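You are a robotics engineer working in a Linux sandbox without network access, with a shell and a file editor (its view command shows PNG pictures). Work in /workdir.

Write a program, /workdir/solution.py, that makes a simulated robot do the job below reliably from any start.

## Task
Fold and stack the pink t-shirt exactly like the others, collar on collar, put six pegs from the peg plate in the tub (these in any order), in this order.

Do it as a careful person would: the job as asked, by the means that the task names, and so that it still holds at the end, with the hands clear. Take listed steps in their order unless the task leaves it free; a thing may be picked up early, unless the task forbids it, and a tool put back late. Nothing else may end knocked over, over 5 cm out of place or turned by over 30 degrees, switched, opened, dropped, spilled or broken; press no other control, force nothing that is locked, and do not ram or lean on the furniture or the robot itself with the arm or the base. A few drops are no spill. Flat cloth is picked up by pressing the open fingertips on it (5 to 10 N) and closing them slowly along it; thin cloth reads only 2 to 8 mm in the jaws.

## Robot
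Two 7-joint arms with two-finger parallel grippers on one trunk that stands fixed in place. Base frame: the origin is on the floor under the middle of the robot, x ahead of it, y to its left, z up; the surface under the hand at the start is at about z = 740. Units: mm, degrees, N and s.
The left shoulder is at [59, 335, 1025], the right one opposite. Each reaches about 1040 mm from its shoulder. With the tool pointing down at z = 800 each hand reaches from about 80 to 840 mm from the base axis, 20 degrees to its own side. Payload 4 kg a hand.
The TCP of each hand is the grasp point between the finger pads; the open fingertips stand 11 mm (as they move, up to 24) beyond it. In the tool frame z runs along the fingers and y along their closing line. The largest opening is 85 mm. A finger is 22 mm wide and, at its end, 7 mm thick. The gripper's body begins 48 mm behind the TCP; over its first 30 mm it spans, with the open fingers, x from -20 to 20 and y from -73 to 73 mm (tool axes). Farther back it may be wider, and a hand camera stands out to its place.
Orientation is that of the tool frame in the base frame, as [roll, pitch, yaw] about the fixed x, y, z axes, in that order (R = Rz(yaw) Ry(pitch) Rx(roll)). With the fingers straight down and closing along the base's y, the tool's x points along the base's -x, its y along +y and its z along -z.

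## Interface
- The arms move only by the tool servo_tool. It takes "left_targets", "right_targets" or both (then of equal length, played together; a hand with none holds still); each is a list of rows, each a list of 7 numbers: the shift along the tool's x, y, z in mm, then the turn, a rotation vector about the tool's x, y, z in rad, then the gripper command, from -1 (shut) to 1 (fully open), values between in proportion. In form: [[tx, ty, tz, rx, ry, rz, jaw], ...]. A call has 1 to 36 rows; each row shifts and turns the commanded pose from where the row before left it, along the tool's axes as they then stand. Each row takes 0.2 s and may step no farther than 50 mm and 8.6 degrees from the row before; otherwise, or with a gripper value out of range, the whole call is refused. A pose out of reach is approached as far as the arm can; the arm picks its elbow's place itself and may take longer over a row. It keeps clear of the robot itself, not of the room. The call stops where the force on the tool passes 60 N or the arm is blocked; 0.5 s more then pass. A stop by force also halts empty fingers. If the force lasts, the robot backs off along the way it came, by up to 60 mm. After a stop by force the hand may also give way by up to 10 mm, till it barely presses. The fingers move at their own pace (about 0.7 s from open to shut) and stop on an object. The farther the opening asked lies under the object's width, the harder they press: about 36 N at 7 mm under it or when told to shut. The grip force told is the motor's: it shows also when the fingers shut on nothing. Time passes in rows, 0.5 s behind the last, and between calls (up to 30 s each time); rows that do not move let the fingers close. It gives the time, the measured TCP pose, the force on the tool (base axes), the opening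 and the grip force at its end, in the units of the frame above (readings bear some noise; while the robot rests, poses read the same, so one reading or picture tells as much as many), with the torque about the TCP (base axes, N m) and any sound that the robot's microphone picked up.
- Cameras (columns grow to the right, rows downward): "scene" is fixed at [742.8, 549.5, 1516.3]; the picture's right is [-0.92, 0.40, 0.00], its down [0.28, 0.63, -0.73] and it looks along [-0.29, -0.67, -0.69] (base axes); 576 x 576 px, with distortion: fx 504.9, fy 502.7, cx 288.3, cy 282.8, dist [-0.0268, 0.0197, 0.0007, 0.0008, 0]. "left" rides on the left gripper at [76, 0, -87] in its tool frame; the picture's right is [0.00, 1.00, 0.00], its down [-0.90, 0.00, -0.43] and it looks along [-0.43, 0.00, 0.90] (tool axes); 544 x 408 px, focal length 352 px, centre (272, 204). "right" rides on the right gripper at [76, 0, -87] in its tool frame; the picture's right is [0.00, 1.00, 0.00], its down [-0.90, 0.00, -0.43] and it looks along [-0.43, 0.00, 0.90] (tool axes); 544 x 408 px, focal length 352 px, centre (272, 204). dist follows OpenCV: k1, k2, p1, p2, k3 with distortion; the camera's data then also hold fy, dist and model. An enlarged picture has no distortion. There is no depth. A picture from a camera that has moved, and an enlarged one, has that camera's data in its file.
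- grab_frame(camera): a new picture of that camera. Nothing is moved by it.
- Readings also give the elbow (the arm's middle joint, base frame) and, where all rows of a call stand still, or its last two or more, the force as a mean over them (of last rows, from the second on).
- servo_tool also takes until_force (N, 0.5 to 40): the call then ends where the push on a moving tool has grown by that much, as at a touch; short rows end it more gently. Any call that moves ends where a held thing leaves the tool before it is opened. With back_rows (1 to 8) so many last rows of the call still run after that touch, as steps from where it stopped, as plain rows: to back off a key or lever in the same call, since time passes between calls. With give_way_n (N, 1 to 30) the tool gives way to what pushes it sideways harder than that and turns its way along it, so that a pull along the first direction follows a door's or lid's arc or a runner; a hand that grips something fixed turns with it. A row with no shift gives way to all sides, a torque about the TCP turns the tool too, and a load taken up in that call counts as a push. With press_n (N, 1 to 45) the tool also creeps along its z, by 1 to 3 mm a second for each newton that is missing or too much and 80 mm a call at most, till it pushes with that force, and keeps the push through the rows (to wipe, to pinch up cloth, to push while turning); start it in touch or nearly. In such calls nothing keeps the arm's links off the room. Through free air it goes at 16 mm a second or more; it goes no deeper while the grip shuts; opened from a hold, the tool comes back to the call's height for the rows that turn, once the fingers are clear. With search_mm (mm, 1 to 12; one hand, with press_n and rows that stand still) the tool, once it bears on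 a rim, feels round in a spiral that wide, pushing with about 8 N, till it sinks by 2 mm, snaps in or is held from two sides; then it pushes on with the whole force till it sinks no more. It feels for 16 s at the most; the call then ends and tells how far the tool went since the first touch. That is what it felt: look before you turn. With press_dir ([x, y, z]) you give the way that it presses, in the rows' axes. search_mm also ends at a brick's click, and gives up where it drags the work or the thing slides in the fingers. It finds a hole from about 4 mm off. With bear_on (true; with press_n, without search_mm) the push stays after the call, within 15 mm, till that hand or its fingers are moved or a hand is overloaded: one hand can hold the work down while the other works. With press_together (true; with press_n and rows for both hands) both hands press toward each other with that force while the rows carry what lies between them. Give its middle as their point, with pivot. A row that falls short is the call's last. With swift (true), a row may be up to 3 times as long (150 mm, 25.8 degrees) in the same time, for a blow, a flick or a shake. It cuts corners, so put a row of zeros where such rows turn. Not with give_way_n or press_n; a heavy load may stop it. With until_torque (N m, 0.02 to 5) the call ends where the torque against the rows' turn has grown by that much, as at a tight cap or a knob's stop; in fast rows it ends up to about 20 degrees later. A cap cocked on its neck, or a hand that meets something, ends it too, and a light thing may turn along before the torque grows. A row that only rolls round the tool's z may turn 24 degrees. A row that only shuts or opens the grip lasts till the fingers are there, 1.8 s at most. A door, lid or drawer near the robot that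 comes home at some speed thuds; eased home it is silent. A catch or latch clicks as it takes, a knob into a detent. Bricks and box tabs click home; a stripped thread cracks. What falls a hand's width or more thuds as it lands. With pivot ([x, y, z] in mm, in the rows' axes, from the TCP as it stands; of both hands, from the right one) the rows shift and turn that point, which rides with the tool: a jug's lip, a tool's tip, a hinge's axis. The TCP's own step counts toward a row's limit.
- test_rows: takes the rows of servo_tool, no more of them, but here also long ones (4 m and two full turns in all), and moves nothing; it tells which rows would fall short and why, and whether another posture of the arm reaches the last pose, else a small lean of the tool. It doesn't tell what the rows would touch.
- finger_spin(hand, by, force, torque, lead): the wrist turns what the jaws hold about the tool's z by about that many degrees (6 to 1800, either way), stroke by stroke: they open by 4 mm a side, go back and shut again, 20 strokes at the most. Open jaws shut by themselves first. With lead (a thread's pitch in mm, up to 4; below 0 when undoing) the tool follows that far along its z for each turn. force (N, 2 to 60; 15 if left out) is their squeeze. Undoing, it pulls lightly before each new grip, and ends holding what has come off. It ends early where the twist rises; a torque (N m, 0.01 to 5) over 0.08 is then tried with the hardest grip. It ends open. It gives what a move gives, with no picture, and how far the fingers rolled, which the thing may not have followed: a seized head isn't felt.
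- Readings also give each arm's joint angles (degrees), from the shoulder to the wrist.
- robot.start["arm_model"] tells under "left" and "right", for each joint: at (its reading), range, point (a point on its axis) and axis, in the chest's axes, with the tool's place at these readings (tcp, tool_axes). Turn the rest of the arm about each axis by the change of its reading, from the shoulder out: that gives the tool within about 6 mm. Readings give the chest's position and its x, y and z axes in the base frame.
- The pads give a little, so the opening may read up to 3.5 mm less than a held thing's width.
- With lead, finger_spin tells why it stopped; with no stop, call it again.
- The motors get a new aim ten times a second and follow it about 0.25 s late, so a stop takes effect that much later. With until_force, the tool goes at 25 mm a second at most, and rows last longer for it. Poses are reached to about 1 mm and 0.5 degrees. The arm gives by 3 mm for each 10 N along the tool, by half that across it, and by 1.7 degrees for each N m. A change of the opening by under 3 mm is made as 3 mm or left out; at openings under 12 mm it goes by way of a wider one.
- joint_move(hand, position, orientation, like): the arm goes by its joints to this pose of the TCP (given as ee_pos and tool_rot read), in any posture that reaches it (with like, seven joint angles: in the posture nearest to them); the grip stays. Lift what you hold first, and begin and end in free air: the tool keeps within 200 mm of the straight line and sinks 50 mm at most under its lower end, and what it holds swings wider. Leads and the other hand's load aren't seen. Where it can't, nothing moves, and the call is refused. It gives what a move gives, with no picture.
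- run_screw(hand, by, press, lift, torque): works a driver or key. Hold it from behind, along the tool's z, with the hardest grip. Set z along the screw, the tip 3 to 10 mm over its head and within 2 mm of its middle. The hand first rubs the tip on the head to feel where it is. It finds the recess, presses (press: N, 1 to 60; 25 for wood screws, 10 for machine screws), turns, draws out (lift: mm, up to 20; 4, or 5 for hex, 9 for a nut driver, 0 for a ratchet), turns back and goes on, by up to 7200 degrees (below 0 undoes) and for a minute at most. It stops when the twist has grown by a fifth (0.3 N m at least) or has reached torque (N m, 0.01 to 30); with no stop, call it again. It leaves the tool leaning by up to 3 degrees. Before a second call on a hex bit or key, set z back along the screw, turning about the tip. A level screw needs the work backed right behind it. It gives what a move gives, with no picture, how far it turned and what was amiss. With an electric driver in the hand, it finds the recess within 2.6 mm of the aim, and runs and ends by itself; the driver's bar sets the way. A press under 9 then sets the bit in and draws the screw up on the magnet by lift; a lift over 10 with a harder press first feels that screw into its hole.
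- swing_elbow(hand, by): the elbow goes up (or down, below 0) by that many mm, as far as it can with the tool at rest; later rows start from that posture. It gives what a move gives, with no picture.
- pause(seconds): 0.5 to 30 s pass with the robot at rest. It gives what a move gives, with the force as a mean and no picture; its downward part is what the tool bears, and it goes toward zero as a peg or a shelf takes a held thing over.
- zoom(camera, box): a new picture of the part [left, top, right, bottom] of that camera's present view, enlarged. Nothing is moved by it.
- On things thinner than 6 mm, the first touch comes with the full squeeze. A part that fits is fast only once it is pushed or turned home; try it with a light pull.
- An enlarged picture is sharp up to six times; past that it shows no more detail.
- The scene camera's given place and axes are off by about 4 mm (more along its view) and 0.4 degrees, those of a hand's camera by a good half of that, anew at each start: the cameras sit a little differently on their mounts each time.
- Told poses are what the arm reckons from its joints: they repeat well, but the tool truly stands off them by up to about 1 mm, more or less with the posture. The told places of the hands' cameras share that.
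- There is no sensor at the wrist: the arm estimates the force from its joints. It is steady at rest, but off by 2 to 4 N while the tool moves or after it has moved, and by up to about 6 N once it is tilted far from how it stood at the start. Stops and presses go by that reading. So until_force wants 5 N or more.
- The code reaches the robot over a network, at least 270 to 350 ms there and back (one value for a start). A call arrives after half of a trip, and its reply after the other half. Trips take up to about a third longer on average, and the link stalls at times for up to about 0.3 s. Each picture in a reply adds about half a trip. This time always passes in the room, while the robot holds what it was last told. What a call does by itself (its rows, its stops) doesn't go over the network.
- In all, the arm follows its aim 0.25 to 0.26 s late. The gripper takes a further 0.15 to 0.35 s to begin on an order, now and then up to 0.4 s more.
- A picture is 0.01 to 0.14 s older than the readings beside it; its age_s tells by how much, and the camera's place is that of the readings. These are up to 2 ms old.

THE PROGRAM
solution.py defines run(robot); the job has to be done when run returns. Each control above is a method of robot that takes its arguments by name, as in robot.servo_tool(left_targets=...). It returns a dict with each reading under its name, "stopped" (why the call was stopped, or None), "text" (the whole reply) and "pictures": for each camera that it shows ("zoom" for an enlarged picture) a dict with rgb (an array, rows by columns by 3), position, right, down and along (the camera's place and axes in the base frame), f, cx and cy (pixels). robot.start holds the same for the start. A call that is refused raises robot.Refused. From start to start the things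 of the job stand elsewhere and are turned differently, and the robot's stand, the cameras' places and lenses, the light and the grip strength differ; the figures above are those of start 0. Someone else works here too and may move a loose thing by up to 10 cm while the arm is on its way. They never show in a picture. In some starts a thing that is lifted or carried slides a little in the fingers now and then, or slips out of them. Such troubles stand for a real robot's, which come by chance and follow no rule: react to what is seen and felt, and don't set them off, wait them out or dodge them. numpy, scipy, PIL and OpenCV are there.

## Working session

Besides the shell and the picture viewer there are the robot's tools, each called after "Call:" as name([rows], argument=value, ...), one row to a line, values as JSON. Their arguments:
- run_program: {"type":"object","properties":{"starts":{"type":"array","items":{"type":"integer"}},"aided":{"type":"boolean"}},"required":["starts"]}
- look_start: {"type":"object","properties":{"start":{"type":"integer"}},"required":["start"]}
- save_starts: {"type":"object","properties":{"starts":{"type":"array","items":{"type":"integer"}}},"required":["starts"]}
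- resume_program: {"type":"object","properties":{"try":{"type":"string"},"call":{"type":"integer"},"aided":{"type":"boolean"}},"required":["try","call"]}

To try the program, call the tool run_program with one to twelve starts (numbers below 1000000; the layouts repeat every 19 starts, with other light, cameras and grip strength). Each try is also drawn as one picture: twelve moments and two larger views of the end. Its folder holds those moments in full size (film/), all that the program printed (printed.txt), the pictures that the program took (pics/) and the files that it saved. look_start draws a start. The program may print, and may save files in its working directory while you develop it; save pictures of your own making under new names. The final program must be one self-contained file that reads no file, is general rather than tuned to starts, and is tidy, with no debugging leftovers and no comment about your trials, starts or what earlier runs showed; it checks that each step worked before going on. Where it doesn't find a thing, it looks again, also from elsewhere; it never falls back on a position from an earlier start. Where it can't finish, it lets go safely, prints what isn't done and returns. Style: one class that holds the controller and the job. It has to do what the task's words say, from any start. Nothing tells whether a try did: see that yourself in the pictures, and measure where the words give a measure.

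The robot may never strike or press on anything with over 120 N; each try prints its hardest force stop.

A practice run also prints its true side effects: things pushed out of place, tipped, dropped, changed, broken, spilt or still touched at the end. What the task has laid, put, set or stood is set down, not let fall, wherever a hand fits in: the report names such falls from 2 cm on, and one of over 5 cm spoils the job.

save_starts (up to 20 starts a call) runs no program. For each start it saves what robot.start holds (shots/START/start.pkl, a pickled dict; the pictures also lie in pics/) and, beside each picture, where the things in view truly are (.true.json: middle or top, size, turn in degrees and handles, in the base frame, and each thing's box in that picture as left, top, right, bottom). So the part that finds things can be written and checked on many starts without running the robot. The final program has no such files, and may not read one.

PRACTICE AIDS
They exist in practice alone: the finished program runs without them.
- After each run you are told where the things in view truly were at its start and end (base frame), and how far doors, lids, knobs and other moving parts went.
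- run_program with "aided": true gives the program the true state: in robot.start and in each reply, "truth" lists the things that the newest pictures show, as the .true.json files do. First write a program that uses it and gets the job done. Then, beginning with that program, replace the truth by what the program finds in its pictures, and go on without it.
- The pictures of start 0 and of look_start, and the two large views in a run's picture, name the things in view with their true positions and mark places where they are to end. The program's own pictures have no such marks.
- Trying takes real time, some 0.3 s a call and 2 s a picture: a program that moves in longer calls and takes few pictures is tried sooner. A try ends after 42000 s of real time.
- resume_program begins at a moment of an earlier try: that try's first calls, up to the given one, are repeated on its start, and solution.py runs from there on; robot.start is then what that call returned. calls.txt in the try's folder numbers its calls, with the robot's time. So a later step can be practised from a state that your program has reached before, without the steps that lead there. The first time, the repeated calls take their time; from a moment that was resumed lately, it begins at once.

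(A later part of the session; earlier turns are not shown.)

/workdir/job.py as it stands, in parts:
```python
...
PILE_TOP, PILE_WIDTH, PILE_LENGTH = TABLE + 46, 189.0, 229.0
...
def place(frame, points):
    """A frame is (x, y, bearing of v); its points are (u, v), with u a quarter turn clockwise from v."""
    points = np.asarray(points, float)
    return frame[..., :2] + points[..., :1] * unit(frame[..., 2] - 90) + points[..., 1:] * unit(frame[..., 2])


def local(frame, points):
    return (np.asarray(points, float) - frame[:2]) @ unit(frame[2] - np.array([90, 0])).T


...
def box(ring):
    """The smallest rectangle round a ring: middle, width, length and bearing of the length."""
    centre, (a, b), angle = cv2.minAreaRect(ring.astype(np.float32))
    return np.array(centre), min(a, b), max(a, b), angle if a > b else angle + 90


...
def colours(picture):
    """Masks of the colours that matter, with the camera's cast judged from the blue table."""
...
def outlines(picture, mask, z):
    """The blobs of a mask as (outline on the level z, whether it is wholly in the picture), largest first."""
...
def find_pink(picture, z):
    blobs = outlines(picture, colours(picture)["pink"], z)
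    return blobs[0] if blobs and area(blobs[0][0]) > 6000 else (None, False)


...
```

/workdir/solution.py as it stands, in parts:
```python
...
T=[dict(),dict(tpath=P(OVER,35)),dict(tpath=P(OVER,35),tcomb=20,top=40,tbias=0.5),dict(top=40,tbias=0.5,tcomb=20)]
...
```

View /workdir/runs/016_start8/film.png

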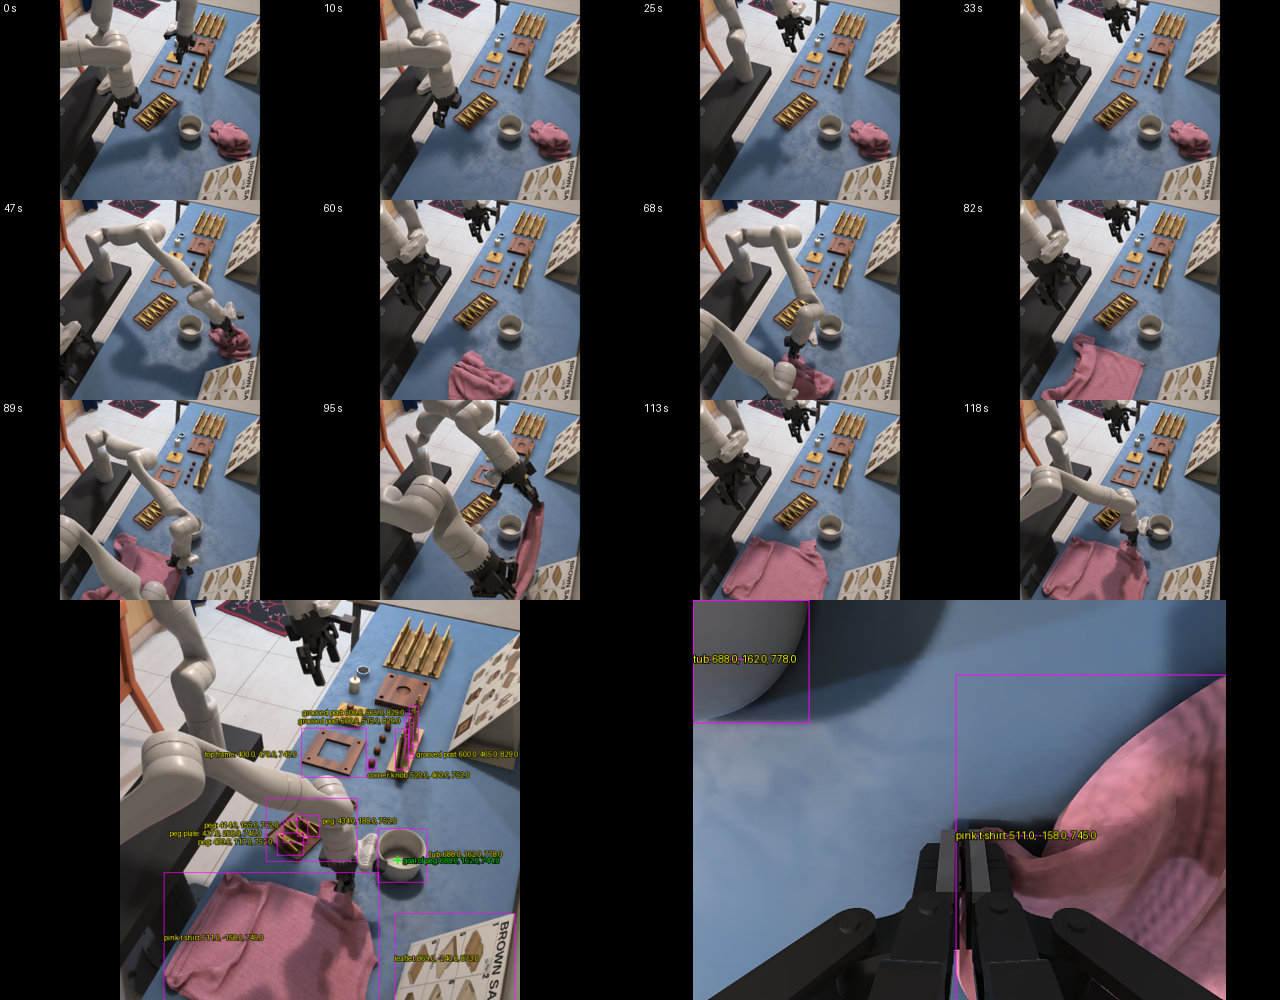

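```bash
cd /workdir; python3 - <<'E'
import pickle,glob,numpy as np
from job import *
for s in (1,4,10,15,16,18):
    fs=sorted(glob.glob(f'runs/016_start{s}/p*.pkl')); d=pickle.load(open(fs[-1],'rb')); T={t['name']:t for t in d['truth']}
    if s==10: print(T['pink t-shirt']); print(T.get('folded blue t-shirt'));print(T.get('folded yellow t-shirt'))
    ring,_=find_pink(d['pic'],PILE_TOP+12); o=local(d['pile'],ring); print(s,T['pink t-shirt']['top_z'],o.min(0).round(),o.max(0).round(),[np.round([o[abs(o[:,1]-v)<6,0].min(),o[abs(o[:,1]-v)<6,0].max()]).astype(int).tolist() for v in(-95,-50,0,40,70)])
    d=pickle.load(open(fs[-4],'rb')); ring=outlines(d['pic'],colours(d['pic'])['cyan'],PILE_TOP-5)[0][0]; print('   blue',np.round(box(ring)[1:3]), [ (local(np.r_[t['centre'][:2],t['yaw']+90],box(ring)[0]).round()) for t in d['truth'] if 'blue' in t['name']])
E
grep -B8 Traceback runs/016_start17/log.txt | cut -c1-250;  grep -B4 Traceback runs/013_start11/log.txt | cut -c1-250; grep -h "edges\|hem tip" runs/016_start{1,4,10,15,16,18}/log.txt
```

```text
1 829.0 [-100. -118.] [106. 121.] [[-96, 98], [-96, 97], [-99, 101], [-99, 105], [-88, 106]]
   blue [178. 217.] [array([-0.,  1.])]
4 821.0 [-123. -121.] [119. 100.] [[-106, 100], [-102, 106], [-113, 119], [-123, 115], [-87, 111]]
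   blue [180. 216.] [array([-5., -0.])]
{'name': 'pink t-shirt', 'centre': [417.0, -195.0, 800.0], 'corners': [[301.0, -110.0, 794.0], [327.0, -298.0, 795.0], [519.0, -278.0, 804.0], [500.0, -83.0, 793.0]], 'top_z': 822.0, 'own_corners': [[366.0, -289.0, 780.0], [357.0, -119.0, 801.0], [368.0, -221.0, 809.0], [377.0, -196.0, 793.0]], 'lies_open': 0.32, 'neck': [291.0, -199.0, 787.0]}
{'name': 'folded blue t-shirt', 'centre': [397.0, -195.0, 775.0], 'size': [189.0, 229.0, 21.0], 'yaw': 91.0, 'tilt': 0, 'foot_top_z': [765.0, 786.0]}
{'name': 'folded yellow t-shirt', 'centre': [387.0, -199.0, 754.0], 'size': [189.0, 229.0, 21.0], 'yaw': 89.0, 'tilt': 0, 'foot_top_z': [742.0, 766.0]}
10 822.0 [-122. -123.] [105. 120.] [[-99, 105], [-101, 101], [-122, 99], [-109, 99], [-106, 94]]
   blue [178. 215.] [array([ 5., -1.])]
15 822.0 [-110. -124.] [104. 126.] [[-95, 96], [-101, 96], [-108, 104], [-110, 102], [-108, 87]]
   blue [175. 214.] [array([2., 2.])]
16 822.0 [-112. -139.] [108.  87.] [[-97, 98], [-103, 104], [-109, 105], [-112, 103], [-89, 74]]
   blue [179. 217.] [array([-1., -4.])]
18 828.0 [-113. -129.] [101. 110.] [[-90, 101], [-102, 97], [-113, 99], [-101, 100], [-86, 96]]
   blue [180. 216.] [array([ 0., -1.])]
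 24  768 t 66.9 se spread_by.lay_with_  |l 643 -126 1178 F 0 0 2 o3.2 J 52 7 26 -109 |r 703 -523 1179 F -1 1 0 o2.8 J -20 9 -21 11 
 25  872 t 71.0 se spread_by.lay_with_  |l 364 -223 778 F 0 0 0 o3.2 J 57 -10 10 -128 |r 405 -509 777 F 1 0 1 o2.8 J -16 16 -20 32 
 26  923 t 73.2 se spread_by.lay_with_.let_go |l 353 -224 837 F 0 0 0 o40.0 J 58 -10 8 -128 |r 393 -511 838 F -1 0 0 o39.6 J -14 20 -15 29 
 27  933 t 77.4 se see_shirt.alone      |l 432 259 1152 F 0 0 0 o85.2 J 19 4 6 -16 |r 522 -335 1307 F 0 1 1 o84.8 J 6 9 -2 2 
 28 PIC p08_see_shirt C 750 -490 742, 716 -171 749, 349 -207 743, 401 -516 741, 418 -352 742, 535 -347 748 top790 open0.73
> hem [141 63] -130
> hem [-172 73] 145
 29  944 t 81.5 se turn_over.pinch      |l 693 -184 792 F 0 0 -3 o40.4 J 37 -8 9 -5 |r 734 -481 840 F 0 0 2 o39.6 J -2 42 -39 -102 stopped in row 8 (left hand): the arm was blocked; the commanded pose is now the measured one
Traceback (most recent call last):
> hem [134 63] -129
> hem [-173 78] 149
 31  951 t 80.5 se turn_over.pinch      |l 607 -389 765 F -10 11 -26 o40.3 J 59 -9 65 -74 |r 686 -672 857 F 1 0 0 o40.3 J -23 32 -30 -83 stopped in row 7 (left hand): the arm was blocked; the commanded pose is now the measured one
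Traceback (most recent call last):
> edges [92 94 93 120 138]
> hem tip [132 410] -50 depth 24 turn -82
> edges [96 96 94 91 85]
> edges [91 93 99 106 114]
> hem tip [-114 439] 48 depth 25 turn 41
> edges [92 95 99 106 109]
> edges [92 100 106 120 141]
> hem tip [130 432] -21 depth 24 turn -88
> edges [98 103 105 105 85]
> edges [88 92 99 105 115]
> hem tip [-114 421] 72 depth 25 turn 53
> edges [87 94 102 112 106]
> edges [93 93 96 110 139]
> hem tip [136 421] -36 depth 27 turn -84
> edges [98 96 97 96 93]
> edges [96 97 105 116 130]
> hem tip [-128 431] 64 depth 24 turn 71
> edges [98 97 102 108 103]
> edges [95 99 103 117 131]
> hem tip [136 380] -63 depth 24 turn -62
> edges [101 103 105 106 101]
> edges [85 85 85 103 140]
> hem tip [-135 393] 65 depth 24 turn 90
> edges [85 85 85 82 87]
> edges [91 88 94 106 118]
> hem tip [117 436] -40 depth 24 turn -48
> edges [89 91 96 104 106]
> edges [91 95 97 100 104]
> hem tip [-101 442] 43 depth 25 turn 27
> edges [91 94 92 96 101]
> edges [91 93 94 131 151]
> hem tip [143 404] -28 depth 24 turn -90
> edges [92 94 95 92 88]
> edges [85 93 102 112 124]
> hem tip [-126 437] 66 depth 24 turn 60
> edges [85 93 100 104 101]
```

```bash
cd /workdir; python3 -c "
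from PIL import Image
im=Image.open('runs/016_start17/film.png'); im.crop((0,400,1280,1000)).save('tmp/v.png')"
```

```text
(no output)
```

View /workdir/tmp/v.png

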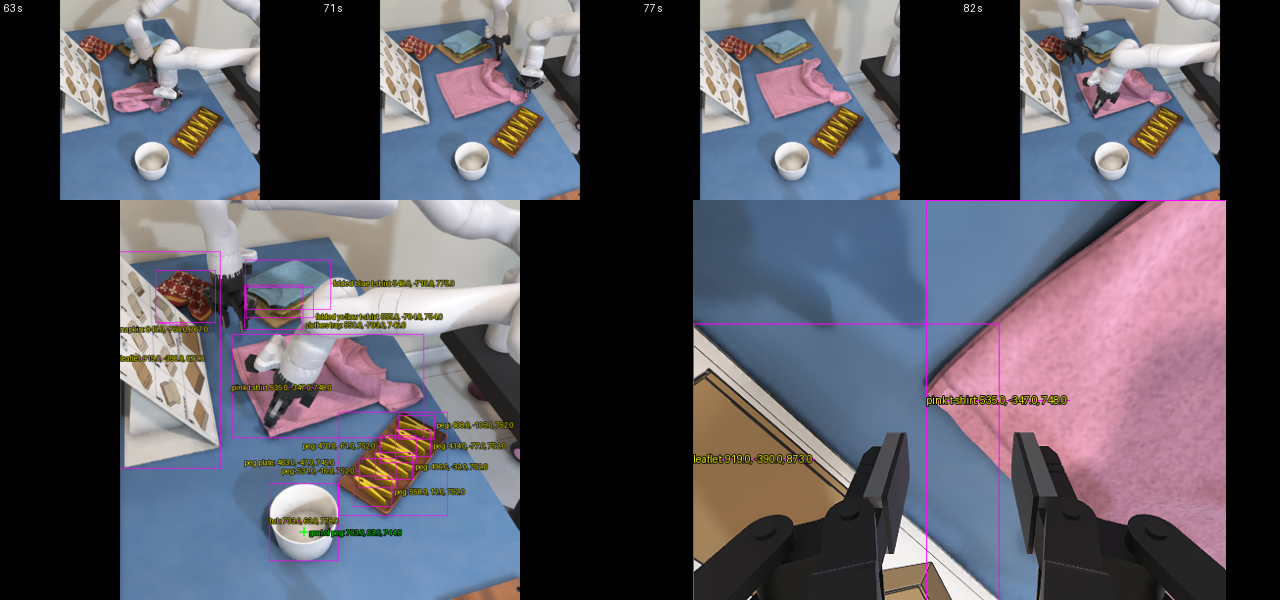

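```bash
cd /workdir; cat > tmp/hem.py <<'E'
import pickle,glob,sys,os,numpy as np; sys.path.insert(0,'/workdir')
from job import *
for r in sorted(glob.glob(f'runs/{sys.argv[1]}_start*'),key=lambda r:int(r.split('start')[1])):
    out=[]
    for f in sorted(glob.glob(r+'/p*.pkl')):
        d=pickle.load(open(f,'rb')); T={t['name']:t for t in d['truth'] or []}; t=T.get('pink t-shirt')
        if d['frame'] is None or not t or 'see_pile' in d['stage'] or 'transfer' in d['stage'] or not d['stage']: continue
        fr=d['frame'] if 'see_stack' not in d['stage'] else np.r_[place(d['pile'],(0,114)),d['pile'][2]+180]
        c=local(fr,np.array(t['own_corners'])[:,:2]); h=c[:2][np.argsort(-c[:2,0])] if 'see_stack' not in d['stage'] else c[:2]
        s=' '.join(f'{a:.0f},{b:.0f}' for a,b in h)
        if not out or s!=out[-1][2:]: out.append(d['stage'][-2][4]+':'+s)
    if out: print(r[5:],' | '.join(out))
E
python3 tmp/hem.py 016; python3 tmp/hem.py 013; B='(-200,200,-30,470)' PER=2 python3 mm.py 016 'fold_side' 2.0 1 4 10 15 16 18
```

```text
016_start1 k:125,404 -148,409 | k:22,417 -155,415 | k:29,408 -93,413 | k:20,412 -94,417 | p:41,28 -67,46 | k:54,72 -69,56
016_start4 k:120,411 -129,411 | k:39,406 -144,416 | k:52,392 -84,424 | k:62,398 -73,420 | p:56,73 -75,37 | k:105,61 -110,15
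016_start10 k:120,409 -133,410 | k:33,419 -147,410 | k:44,408 -111,410 | k:46,409 -72,419 | p:54,46 -73,48 | k:98,80 -72,75
016_start15 k:112,370 -139,396 | k:50,414 -152,399 | k:61,397 -128,372 | k:81,406 -17,417 | p:53,58 -23,53 | k:52,75 -85,76
016_start16 k:103,416 -147,416 | k:86,416 -147,423 | k:84,415 -66,431 | k:58,418 -80,426 | p:74,48 -65,20 | k:91,59 -84,75
016_start18 k:135,401 -138,410 | k:35,431 -144,409 | k:38,429 -106,417 | k:33,431 -75,414 | p:41,35 -54,42 | k:86,83 -52,51Traceback (most recent call last):
  File "/workdir/tmp/hem.py", line 11, in <module>
    if not out or s!=out[-1][2:]: out.append(d['stage'][-2][4]+':'+s)
                                             ~~~~~~~~~~^^^^
IndexError: list index out of range
```

View /workdir/tmp/v.png

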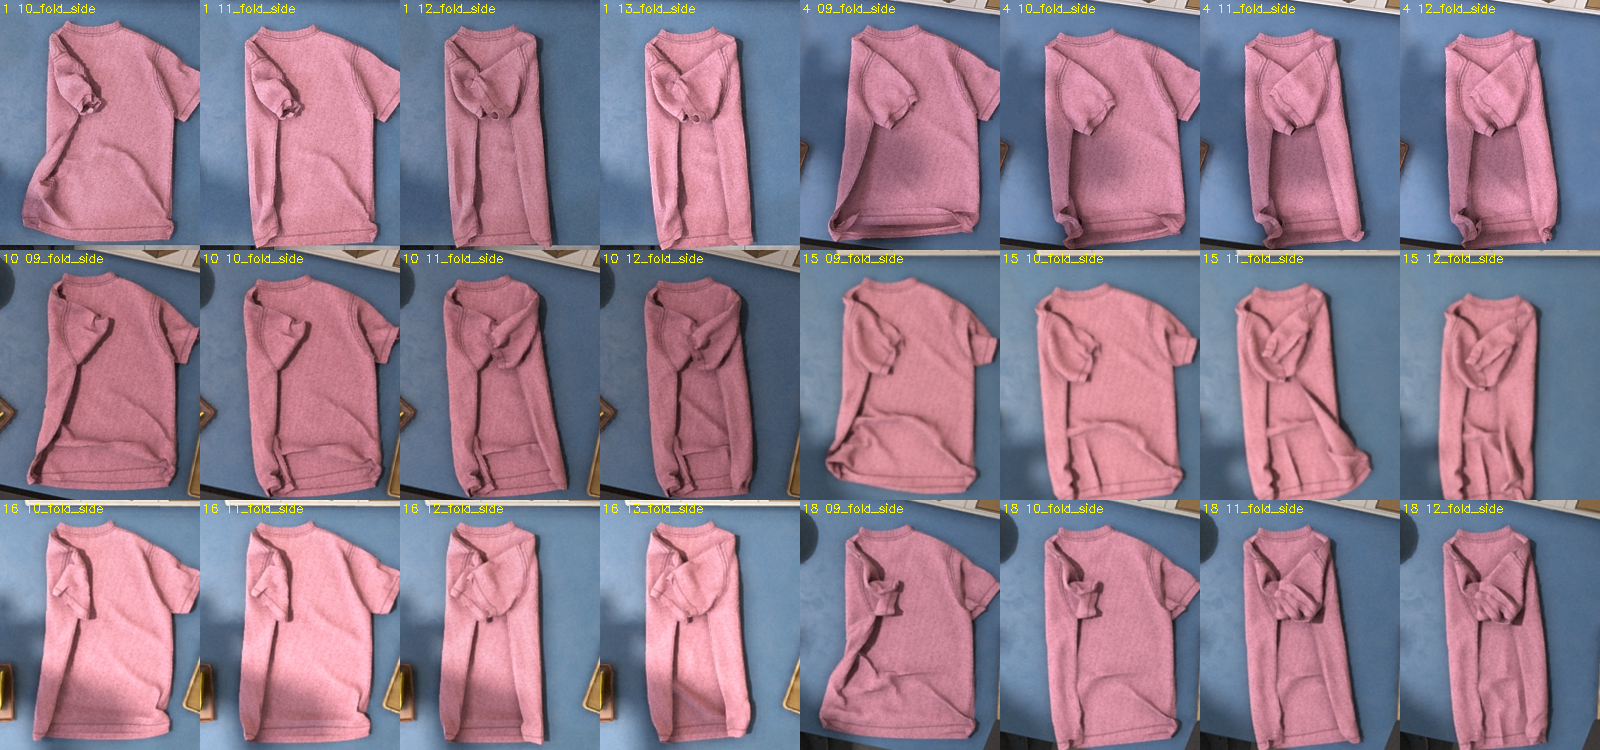

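```bash
cd /workdir && ls && wc -l src/*.py devjob.py && cat src/a_head.py && cat build.sh && cat solution.py
```

```text
__pycache__
build.sh
core.py
dev.py
devjob.py
devlib.py
exp1.py
exp2.py
fake.py
job.py
mm.py
mont.py
om.py
pics
runs
see.py
shots
solution.py
src
start0
tmp
vis.py
  121 src/a_head.py
  116 src/b_see.py
  241 src/c_arm.py
  438 src/d_job.py
  110 src/e_pegs.py
   55 devjob.py
 1081 total
"""Folds the pink t-shirt, stacks it on the pile of folded shirts, then puts the six pegs in the tub.

The shirt is drawn out of its heap, spread by its sleeves, turned over by its hem so that it lies
flat on its front, folded in from both sides, folded in half, and laid on the pile collar up.
Lengths are in mm and angles in degrees, in the robot's base frame.
"""
from itertools import product

import cv2
import numpy as np
from scipy import ndimage
from scipy.optimize import least_squares
from scipy.spatial import cKDTree
from scipy.spatial.transform import Rotation

HANDS = ("left", "right")
SIDE = {"left": 1, "right": -1}
SHOULDER = {"left": np.array([59.0, 335.0, 1025.0]), "right": np.array([59.0, -335.0, 1025.0])}
UPPER_ARM, FOREARM, WRIST_TO_TCP, TCP_TO_TIP = 421.0, 314.0, 310.0, 24.2

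TABLE = 740.0
HEAP_TOP = TABLE + 111
PILE_TOP, PILE_WIDTH, PILE_LENGTH = TABLE + 46, 189.0, 229.0
TRAY_HALF = np.array([112.5, 135.0])
TUB_FLOOR, TUB_RIM, TUB_RADIUS = TABLE + 4, TABLE + 75, 58.0
PEGS, PEG_FOOT, PEG_HEIGHT = 6, TABLE + 4, 16.0

# Half the outline of the flat shirt: u across from its middle, v down from the collar.
HALF_SHIRT = np.array([(0, 13), (51, 0), (62, 13), (135, 44), (247, 114), (198, 195), (162, 185), (162, 437), (0, 437)], float)
SHIRT_LENGTH, SHIRT_WIDTH = 437.0, 324.0

EMPTY = 1.2  # jaws that read less than this hold nothing
MAP_ORIGIN, MAP_CELL, MAP_SHAPE = np.array([60.0, -1500.0]), 4.0, (290, 750)


class Mishap(Exception):
    """A step did not come out as it should."""


# ---------------------------------------------------------------- plane geometry

def unit(degrees):
    return np.stack([np.cos(np.radians(degrees)), np.sin(np.radians(degrees))], -1)


def bearing(vector):
    return float(np.degrees(np.arctan2(vector[1], vector[0])))


def wrap(degrees, period=360.0):
    return (degrees + period / 2) % period - period / 2


def norm(vectors):
    return np.linalg.norm(vectors, axis=-1)


def place(frame, points):
    """A frame is (x, y, bearing of v); its points are (u, v), with u a quarter turn clockwise from v."""
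    points = np.asarray(points, float)
    return frame[..., :2] + points[..., :1] * unit(frame[..., 2] - 90) + points[..., 1:] * unit(frame[..., 2])


def local(frame, points):
    return (np.asarray(points, float) - frame[:2]) @ unit(frame[2] - np.array([90, 0])).T


def heading(frame, way):
    return bearing(place(frame, way) - frame[:2])


def resample(ring, step):
    ring = np.vstack([ring, ring[:1]])
    way = np.r_[0, np.cumsum(norm(np.diff(ring, axis=0)))]
    at = np.arange(0, way[-1], step)
    return np.c_[np.interp(at, way, ring[:, 0]), np.interp(at, way, ring[:, 1])]


def area(ring):
    return cv2.contourArea(ring.astype(np.float32))


def middle(ring):
    moments = cv2.moments(ring.astype(np.float32))
    return np.array([moments["m10"], moments["m01"]]) / moments["m00"]


def box(ring):
    """The smallest rectangle round a ring: middle, width, length and bearing of the length."""
    centre, (a, b), angle = cv2.minAreaRect(ring.astype(np.float32))
    return np.array(centre), min(a, b), max(a, b), angle if a > b else angle + 90


def corner(ring, way, among=None):
    """The ring's farthest point along `way`, and the unit vector from there into the ring."""
    tip = (ring if among is None else ring[among])[np.argmax((ring if among is None else ring[among]) @ way)]
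    inward = ring[norm(ring - tip) < 35].mean(0) - tip
    return tip, inward / max(norm(inward), 1e-6)


def register(model, ring, frame):
    """Moves the frame till its model points lie on the ring. Also gives each point's distance from it."""
    tree = cKDTree(ring)
    for scale in (15.0, 3.0):
        fit = least_squares(lambda d: tree.query(place(frame + d - 100, model))[0], np.full(3, 100.0),
                            loss="cauchy", f_scale=scale, diff_step=0.004, x_scale=[1, 1, 0.3], max_nfev=25)
        frame = frame + fit.x - 100
    return frame, tree.query(place(frame, model))[0]


SHIRT = resample(np.vstack([HALF_SHIRT, HALF_SHIRT[::-1] * [-1, 1]]), 8.0)
TRAY = resample(np.array([(-1, -1), (1, -1), (1, 1), (-1, 1)]) * TRAY_HALF, 6.0)


def fit_shirt(ring):
    tree = cKDTree(ring)
    frames = [np.r_[middle(ring) - middle(SHIRT)[1] * unit(turn), turn] for turn in range(0, 360, 10)]
    frames.sort(key=lambda frame: np.minimum(tree.query(place(frame, SHIRT))[0], 40).mean())
    return min((register(SHIRT, ring, frame) for frame in frames[:2]), key=lambda fit: np.minimum(fit[1], 40).mean())


cat src/a_head.py src/b_see.py src/c_arm.py src/d_job.py src/e_pegs.py > job.py
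import sys
sys.path.insert(0,'/workdir')
from devjob import *
OVER=[(245,190,0),(190,172,0),(100,105,.5),(40,52,.9),(0,14,1)]
P=lambda p,t:[(a,b,c*t) for a,b,c in p]
H=[dict(),dict(hemstep=100)]
F=[dict(),dict(fcomb=0,fv=60)]
T=[dict(),dict(tpath=P(OVER,35)),dict(tpath=P(OVER,35),tcomb=20,top=40,tbias=0.5),dict(top=40,tbias=0.5,tcomb=20)]
V={0:(0,0,0),1:(1,1,1),2:(0,0,2),3:(0,1,3),4:(1,0,0),5:(0,1,1),8:(0,0,3),10:(0,1,2),15:(1,0,1),16:(1,1,0),17:(0,0,1),18:(0,1,0)}
def K(s):
    a,b,c=V[s%19]; return {**H[a],**F[b],**T[c]}
def go(d):
    d.survey(); d.log('plan',d.plan,d.folder,'pile',d.pile); d.do_shirt(); d.peek(np.r_[d.pile[:2],790])
run=guard(go,K)
```

```bash
cd /workdir && cat src/b_see.py
```

```text
# ---------------------------------------------------------------- pictures

def ground(picture, pixels, z):
    """Where the rays through these pixels (column, row) meet the level z."""
    flat = (np.asarray(pixels, float) + 0.5 - [picture["cx"], picture["cy"]]) / picture["f"]
    rays = flat[:, :1] * picture["right"] + flat[:, 1:] * picture["down"] + picture["along"]
    eye = np.asarray(picture["position"], float)
    return eye[:2] + rays[:, :2] * ((z - eye[2]) / np.minimum(rays[:, 2], -0.05))[:, None]


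def sample(picture, layer, points, z):
    """The values of a per-pixel layer at a grid of places (x, y) on the level z; 0 outside the picture."""
    rays = np.dstack([points, np.full(points.shape[:2], z)]) - picture["position"]
    scale = picture["f"] / np.maximum(rays @ picture["along"], 1e-3)
    columns = np.clip(rays @ picture["right"] * scale + picture["cx"] - 0.5, -9, 9999).astype(np.float32)
    rows = np.clip(rays @ picture["down"] * scale + picture["cy"] - 0.5, -9, 9999).astype(np.float32)
    return cv2.remap(layer.astype(np.float32), columns, rows, cv2.INTER_LINEAR)


def colours(picture):
    """Masks of the colours that matter, with the camera's cast judged from the blue table."""
    rgb = cv2.GaussianBlur(picture["rgb"].astype(np.float32), (0, 0), 0.7)
    red, green, blue = np.moveaxis(np.log(rgb + 4), -1, 0)
    warm, purple = red - blue, red + blue - 2 * green
    if (warm < -0.25).mean() > 0.05:
        purple = purple - np.clip(np.median(purple[warm < -0.25]), -0.12, 0.06)
    lit = rgb.max(-1) > 45
    masks = {
        "table": (warm < -0.15) & (np.abs(purple) < 0.085),
        "pink": (purple > 0.28) & (red - green < 0.95) & (red - green > 0.16) & (blue - green > -0.12),
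        "cyan": (warm < -0.06) & (purple < -0.075) & lit,
        "brown": (warm > 0.3) & (purple < 0.28),
        "yellow": (warm > 0.2) & (purple < -0.05 - 0.3 * warm) & lit,
        "white": (warm > -0.13) & (warm < 0.33) & (np.abs(purple) < 0.13) & (rgb.max(-1) > 70),
    }
    return {name: mask if name == "yellow" else ndimage.binary_opening(mask) for name, mask in masks.items()}


def outlines(picture, mask, z):
    """The blobs of a mask as (outline on the level z, whether it is wholly in the picture), largest first."""
    found = []
    for pixels in cv2.findContours(mask.astype(np.uint8), cv2.RETR_EXTERNAL, cv2.CHAIN_APPROX_NONE)[0]:
        if cv2.contourArea(pixels) >= 40:
            pixels = pixels[:, 0]
            whole = pixels.min() > 2 and (pixels.max(0) < np.array(mask.shape[::-1]) - 3).all()
            smooth = ndimage.gaussian_filter1d(pixels.astype(float), 1.2, axis=0, mode="wrap")
            found.append((resample(ground(picture, smooth, z), 1.0), bool(whole)))
    return sorted(found, key=lambda blob: -area(blob[0]))


def find_pink(picture, z):
    blobs = outlines(picture, colours(picture)["pink"], z)
    return blobs[0] if blobs and area(blobs[0][0]) > 6000 else (None, False)


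def find_pile(picture):
    """The frame of the top shirt (its middle, with v toward the collar), and whether all of it is in view."""
    cyan = colours(picture)["cyan"]
    for ring, whole in outlines(picture, cyan, PILE_TOP - 5):
        centre, width, length, along = box(ring)
        if area(ring) < 9000 or length > 1.25 * PILE_LENGTH:
            continue
        grid = np.stack(np.meshgrid(np.arange(-60, 61, 2.0), np.arange(25, 96, 2.0)), -1)
        shade = cv2.GaussianBlur(np.log(picture["rgb"][..., 1] + 4.0), (0, 0), 1.0)
        creases = []
        for end in (grid, -grid):
            points = place(np.r_[centre, along], end)
            inside = ndimage.binary_erosion(sample(picture, cyan, points, PILE_TOP) > 0.5, iterations=6, border_value=1)
            lines = np.abs(ndimage.gaussian_laplace(sample(picture, shade, points, PILE_TOP), 2.0))
            creases.append((lines * inside).sum() / (inside.sum() + 1))
        frame = np.r_[centre, wrap(along + (180 if creases[1] > creases[0] else 0))]
        return frame, whole and area(ring) > 0.75 * PILE_WIDTH * PILE_LENGTH
    return None, False


def find_tray(picture, guess):
    """The frame of the tray that bears the pile, turned about as the guess is."""
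    masks = colours(picture)
    for ring, whole in outlines(picture, ndimage.binary_closing(masks["brown"] | masks["cyan"] | masks["yellow"], iterations=2), TABLE + 10):
        centre, _, length, _ = box(ring)
        if norm(centre - guess[:2]) < 130 and length > 230:
            frame, misfit = register(TRAY, ring, np.r_[centre, guess[2]])
            if np.median(misfit) < 5:
                return frame
    return None


def find_tub(picture):
    """The middle of the tub's rim: a circle that is white just inside and not just outside."""
    steps = np.arange(-600, 601, 2.0)
    grid = np.stack(np.meshgrid(steps, steps, indexing="ij"), -1) + np.asarray(picture["position"][:2])
    white = sample(picture, colours(picture)["white"], grid, TUB_RIM)
    radii = 2 * np.hypot(*np.mgrid[-36:37, -36:37]) - TUB_RADIUS
    inner, outer = (radii > -7) & (radii < 0), (radii > 1) & (radii < 8)
    score = cv2.filter2D(white, -1, (inner / inner.sum() - outer / outer.sum()).astype(np.float32))
    best = np.unravel_index(np.argmax(score), score.shape)
    if score[best] < 0.53:
        return None
    return grid[(score > 0.9 * score[best]) & (norm(grid - grid[best]) < 12)].mean(0)


def find_pegs(picture):
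    """Yellow things of a peg's size, each as a frame with v along it."""
    pegs = []
    for ring, whole in outlines(picture, colours(picture)["yellow"], PEG_FOOT + 0.6 * PEG_HEIGHT):
        hull = resample(cv2.convexHull(ring.astype(np.float32))[:, 0].astype(float), 1.0)
        if not whole or len(hull) < 130:
            continue
        moments = cv2.moments(hull.astype(np.float32))
        frame = np.r_[middle(hull), bearing((moments["mu20"] - moments["mu02"], 2 * moments["mu11"])) / 2]
        u, v = local(frame, hull).T
        if 62 < np.ptp(v) < 92 and 11 < np.ptp(u) < 38:
            pegs.append(np.r_[place(frame, (0, (v.min() + v.max()) / 2)), frame[2]])
    return pegs
```

```bash
cd /workdir && cat src/c_arm.py
```

```text
# ---------------------------------------------------------------- poses
# A pose is (x, y, z of the TCP, azimuth of the tool's x, lean x, lean y, opening). The lean tells by how
# many degrees, and to which side, the fingers point away from straight down.

def tool_axes(poses):
    c, s = np.cos(np.radians(poses[..., 3])), np.sin(np.radians(poses[..., 3]))
    zero = np.zeros_like(c)
    upright = np.stack([c, s, zero, s, -c, zero, zero, zero, zero - 1], -1).reshape(*c.shape, 3, 3)
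    return Rotation.from_rotvec(np.stack([poses[..., 5], -poses[..., 4], zero], -1), degrees=True).as_matrix() @ upright


def poses_at(points, az, leans, opening, offsets):
    """The poses that put the tool's points `offsets` at `points`, one for each lean."""
    poses = np.zeros((len(leans), 7))
    poses[:, 3], poses[:, 4:6], poses[:, 6] = az, leans, opening
    poses[:, :3] = points - (tool_axes(poses) @ np.asarray(offsets, float)[..., None])[..., 0]
    return poses


def strain(hand, poses):
    """How far (mm or degrees) poses lie outside the arm's comfortable range; 0 inside."""
    fingers = tool_axes(poses)[..., 2]
    arm = poses[..., :3] - WRIST_TO_TCP * fingers - SHOULDER[hand]
    span = np.clip(norm(arm), 275, 712)[..., None]
    line = arm / norm(arm)[..., None]
    up = [0, 0, 1] - line[..., 2:] * line
    along = (span ** 2 + FOREARM ** 2 - UPPER_ARM ** 2) / (2 * span)
    forearm = (along * line - np.sqrt(FOREARM ** 2 - along ** 2) * up / (norm(up)[..., None] + 1e-9)) / FOREARM
    bend = np.degrees(np.arccos(np.clip((forearm * fingers).sum(-1), -1, 1)))
    return np.abs(norm(arm) - span[..., 0]) + np.maximum(bend - 106, 0) + np.maximum(110 - arm[..., 0], 0)


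def outward(hand, point):
    return bearing(np.asarray(point[:2]) - SHOULDER[hand][:2])


def finger_length(opening):
    """How far the fingertips stand beyond the TCP."""
    return TCP_TO_TIP - 57.15 * (1 - np.sqrt(1 - (opening / 114.3 - 0.103) ** 2))


def shifted(pose, by=(0, 0, 0), opening=None):
    return np.r_[pose[:3] + by, pose[3:6], pose[6] if opening is None else opening]


def servo_rows(path):
    rows = []
    for a, b in zip(path, path[1:]):
        axes = tool_axes(a)
        turn = Rotation.from_matrix(axes.T @ tool_axes(b)).as_rotvec()
        rows.append(np.r_[axes.T @ (b[:3] - a[:3]), turn, np.clip(b[6] / 42.5 - 1, -1, 1)].tolist())
    return rows


def clearance(free):
    """For each cell of a map, how far it lies inside the free part (below 0: outside)."""
    return MAP_CELL * (ndimage.distance_transform_edt(free) - ndimage.distance_transform_edt(~free))


LEANS = np.stack(np.meshgrid(np.arange(-100, 101, 4.0), np.arange(-100, 101, 4.0)), -1).reshape(-1, 2)


class Job:
    """Controls the two arms and does the job."""

    def __init__(self, robot):
        self.robot = robot
        self.now = robot.start
        self.aim = {}
        for hand in HANDS:
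            roll = self.now[hand + "_joint angles"][6]
            self.aim[hand] = self.measured(hand, outward(hand, self.now[hand + "_ee_pos"]) - SIDE[hand] * roll)
        self.holding = set()
        self.cells = MAP_ORIGIN + MAP_CELL * np.stack(np.mgrid[:MAP_SHAPE[0], :MAP_SHAPE[1]], -1)
        self.bare = np.zeros(MAP_SHAPE, bool)
        self.low = np.zeros(MAP_SHAPE, bool)
        self.views = []
        self.plan = self.pile = self.tray = self.frame = self.ring = None

    # ------------------------------------------------------------ moving

    def measured(self, hand, near_az):
        axes = Rotation.from_euler("xyz", self.now[hand + "_tool_rot"], degrees=True).as_matrix()
        fingers = axes[:, 2]
        lean = unit(bearing(fingers)) * bearing((-fingers[2], norm(fingers[:2])))
        upright = Rotation.from_rotvec([-lean[1], lean[0], 0.0], degrees=True).as_matrix() @ axes
        az = near_az + wrap(bearing(upright[:, 0]) - near_az)
        return np.r_[self.now[hand + "_ee_pos"], az, lean, self.now[hand + "_opening"]]

    def tip(self, hand):
        return self.aim[hand][:3] + TCP_TO_TIP * tool_axes(self.aim[hand])[:, 2]

    def pose(self, hand, point, az=None, opening=None, lean=(0, 0), offset=(0, 0, TCP_TO_TIP), rather=None):
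        """The pose with the fingertips at a point, as near to the wished lean as the arm allows.

        `rather` is the bearing along which the lean had best give way."""
        az = self.aim[hand][3] if az is None else az
        opening = self.aim[hand][6] if opening is None else opening
        options = poses_at(point, az, LEANS + lean, opening, offset)
        cost = 20 * strain(hand, options) + norm(LEANS) + 1e3 * (norm(LEANS + lean) > 105)
        if rather is not None:
            cost += 3 * np.abs(LEANS @ unit(rather + 90))
        return options[np.argmin(cost)]

    def raised(self, hand, pose, height):
        """A pose that much higher, leaning more if the arm needs it."""
        return self.pose(hand, pose[:3] + (0, 0, height), pose[3], pose[6], pose[4:6], (0, 0, 0))

    def best_hand(self, *points):
        """The hand that reaches all the points with the least lean."""
        def effort(hand):
            return max(norm(self.pose(hand, point)[4:6]) + 0.01 * norm(point - SHOULDER[hand]) for point in map(np.array, points))
        return min(HANDS, key=effort)

    def move(self, routes, step=48.0, **options):
        """Takes the hands through their waypoints together; a waypoint is a pose or (pose, step).

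        Returns False if the touch asked for in the options ended the move."""
        routes = {hand: route if isinstance(route, list) else [route] for hand, route in routes.items()}
        paths = {hand: [self.aim[hand]] for hand in routes}
        for k in range(max(map(len, routes.values()))):
            goals, count = {}, 1
            for hand, route in routes.items():
                goal = route[min(k, len(route) - 1)]
                goals[hand], pace = goal if isinstance(goal, tuple) else (goal, step)
                change = goals[hand] - paths[hand][-1]
                turn = abs(change[3]) + norm(change[4:6])
                count = max(count, norm(change[:3]) / pace, turn / (24 if step > 50 else 8))
            for hand, goal in goals.items():
                part = np.linspace(paths[hand][-1], goal, int(np.ceil(count - 1e-6)) + 1)[1:]
                part[:, 6] = goal[6]
                paths[hand].extend(part)
        count = len(paths[next(iter(paths))]) - 1
        for first in range(0, count, 36):
            parts = {hand: np.array(path[first:first + 37]) for hand, path in paths.items()}
            rows = {hand + "_targets": servo_rows(part) for hand, part in parts.items()}
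            self.now = self.robot.servo_tool(**rows, **options, **({"swift": True} if step > 50 else {}))
            stopped = self.now["stopped"]
            short = any("out of reach" in key for key in self.now)
            reached = int(np.argmin(sum(norm(part[:, :3] - self.now[hand + "_ee_pos"]) for hand, part in parts.items())))
            for hand, part in parts.items():
                self.aim[hand] = part[reached if stopped else -1].copy()
                if stopped or short:
                    self.aim[hand][:6] = self.measured(hand, self.aim[hand][3])[:6]
            if any(self.now[hand + "_opening"] < EMPTY for hand in self.holding):
                raise Mishap("it slipped out of the fingers")
            if stopped and "held thing" in stopped:
                return self.move({hand: path[min(first + reached + 1, count):] for hand, path in paths.items()}, step, **options)
            if stopped and "until_force" in options:
                return False
            if stopped:
                raise Mishap("the arm met something")
        if any(norm(self.aim[hand][:3] - path[-1][:3]) > 25 for hand, path in paths.items()):
            raise Mishap("a place was out of reach")
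        return True

    def swing(self, hand, pose):
        """Goes to a pose by the joints, into the posture with the elbow up and the wrist unwound."""
        axes = tool_axes(pose)
        out = outward(hand, pose[:3] - WRIST_TO_TCP * axes[:, 2])
        like = [-SIDE[hand] * out, 15, 0, 80, 0, 80, float(np.clip(-SIDE[hand] * (pose[3] - out), -170, 170))]
        try:
            self.now = self.robot.joint_move(hand=hand, position=pose[:3].tolist(), like=like,
                                             orientation=Rotation.from_matrix(axes).as_euler("xyz", degrees=True).tolist())
            self.aim[hand][:6] = self.measured(hand, pose[3])[:6] if self.now["stopped"] else pose[:6]
        except self.robot.Refused:
            self.move({hand: pose}, 140)

    def straighten(self, hand, limit=55):
        """The elbow sinks to one side over many moves, which uses up the joints' range."""
        joints = self.now[hand + "_joint angles"]
        if max(abs(joints[2]), abs(joints[4])) > limit:
            self.swing(hand, self.aim[hand].copy())

    def parked(self, hand, clear_of):
        """A pose high up on the hand's own side, well away from a place."""
        y = SIDE[hand] * max(260, SIDE[hand] * clear_of[1] + 500)
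        return self.pose(hand, (440, y, 1130), 0, 85, (20, 0))

    def alone(self, hand, pose, place_of_work):
        """Takes one empty hand to a pose and the other out of its way."""
        other = HANDS[hand == "left"]
        goals = {hand: pose, other: self.parked(other, place_of_work)}
        self.move({h: [self.raised(h, self.aim[h], np.clip(920 - self.aim[h][2], 0, 200)), goal] for h, goal in goals.items()}, 140)

    # ------------------------------------------------------------ looking

    def picture(self, hand):
        return self.robot.grab_frame(camera=hand)["pictures"][hand]

    def view(self, hand, point, distance, opening=85):
        """Looks down on a point, which comes to lie a little above the open fingers in the picture."""
        sight = np.array([76.0, 0.0, -87.0]) + distance * np.array([-0.35, 0.0, 0.937])
        self.alone(hand, self.pose(hand, point, 0, opening, (25, 0), sight), point)
        for each in HANDS:
            self.straighten(each)
        return self.picture(hand)

    def chart(self, picture):
        """Enters in the map where a picture shows bare table, and where nothing but flat wooden things."""
        masks = colours(picture)
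        self.views.append(picture)
        self.bare |= sample(picture, masks["table"], self.cells, TABLE) > 0.5
        self.low |= sample(picture, masks["table"] | masks["brown"], self.cells, TABLE) > 0.5
        labels, _ = ndimage.label(ndimage.binary_opening(self.bare, iterations=2))
        if labels.any():
            self.table = labels == 1 + np.argmax(np.bincount(labels.ravel())[1:])
        self.front, self.wall = np.percentile(self.cells[self.table][:, 0], 2), self.cells[self.table][:, 1].min()
        before = self.cells[..., 0] < self.front + 12
        self.room = clearance(self.table)
        self.tip_room = MAP_CELL * ndimage.distance_transform_edt(self.table | before)
        self.hand_room = MAP_CELL * ndimage.distance_transform_edt(ndimage.binary_closing(self.low, iterations=2) | before)

    @staticmethod
    def lookup(layer, points):
        cells = np.clip(np.rint((points[..., :2] - MAP_ORIGIN) / MAP_CELL).astype(int), 0, np.array(MAP_SHAPE) - 1)
        return layer[cells[..., 0], cells[..., 1]]

    def sweep(self):
        """Pictures from high up all along the table, keeping well inside the part of it seen so far."""
        for hand, way in (("right", -1), ("left", 1)):
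            y = 250.0 * way
            for _ in range(4):
                self.alone(hand, self.pose(hand, (490, y, 1290), 0, 85, (37, 0)), (490, y))
                picture = self.picture(hand)
                self.chart(picture)
                yield picture
                farther = min(way * y + 300, (way * self.cells[self.table][:, 1]).max() - 280, 760)
                if farther < way * y + 80:
                    break
                y = way * farther

    def search(self, find, what):
        """What `find` makes of the first picture that shows the thing."""
        for pictures in (self.views[::-1], self.sweep()):
            for picture in pictures:
                found = find(picture)
                if found is not None:
                    return found
        raise Mishap(f"{what} was not found")
```

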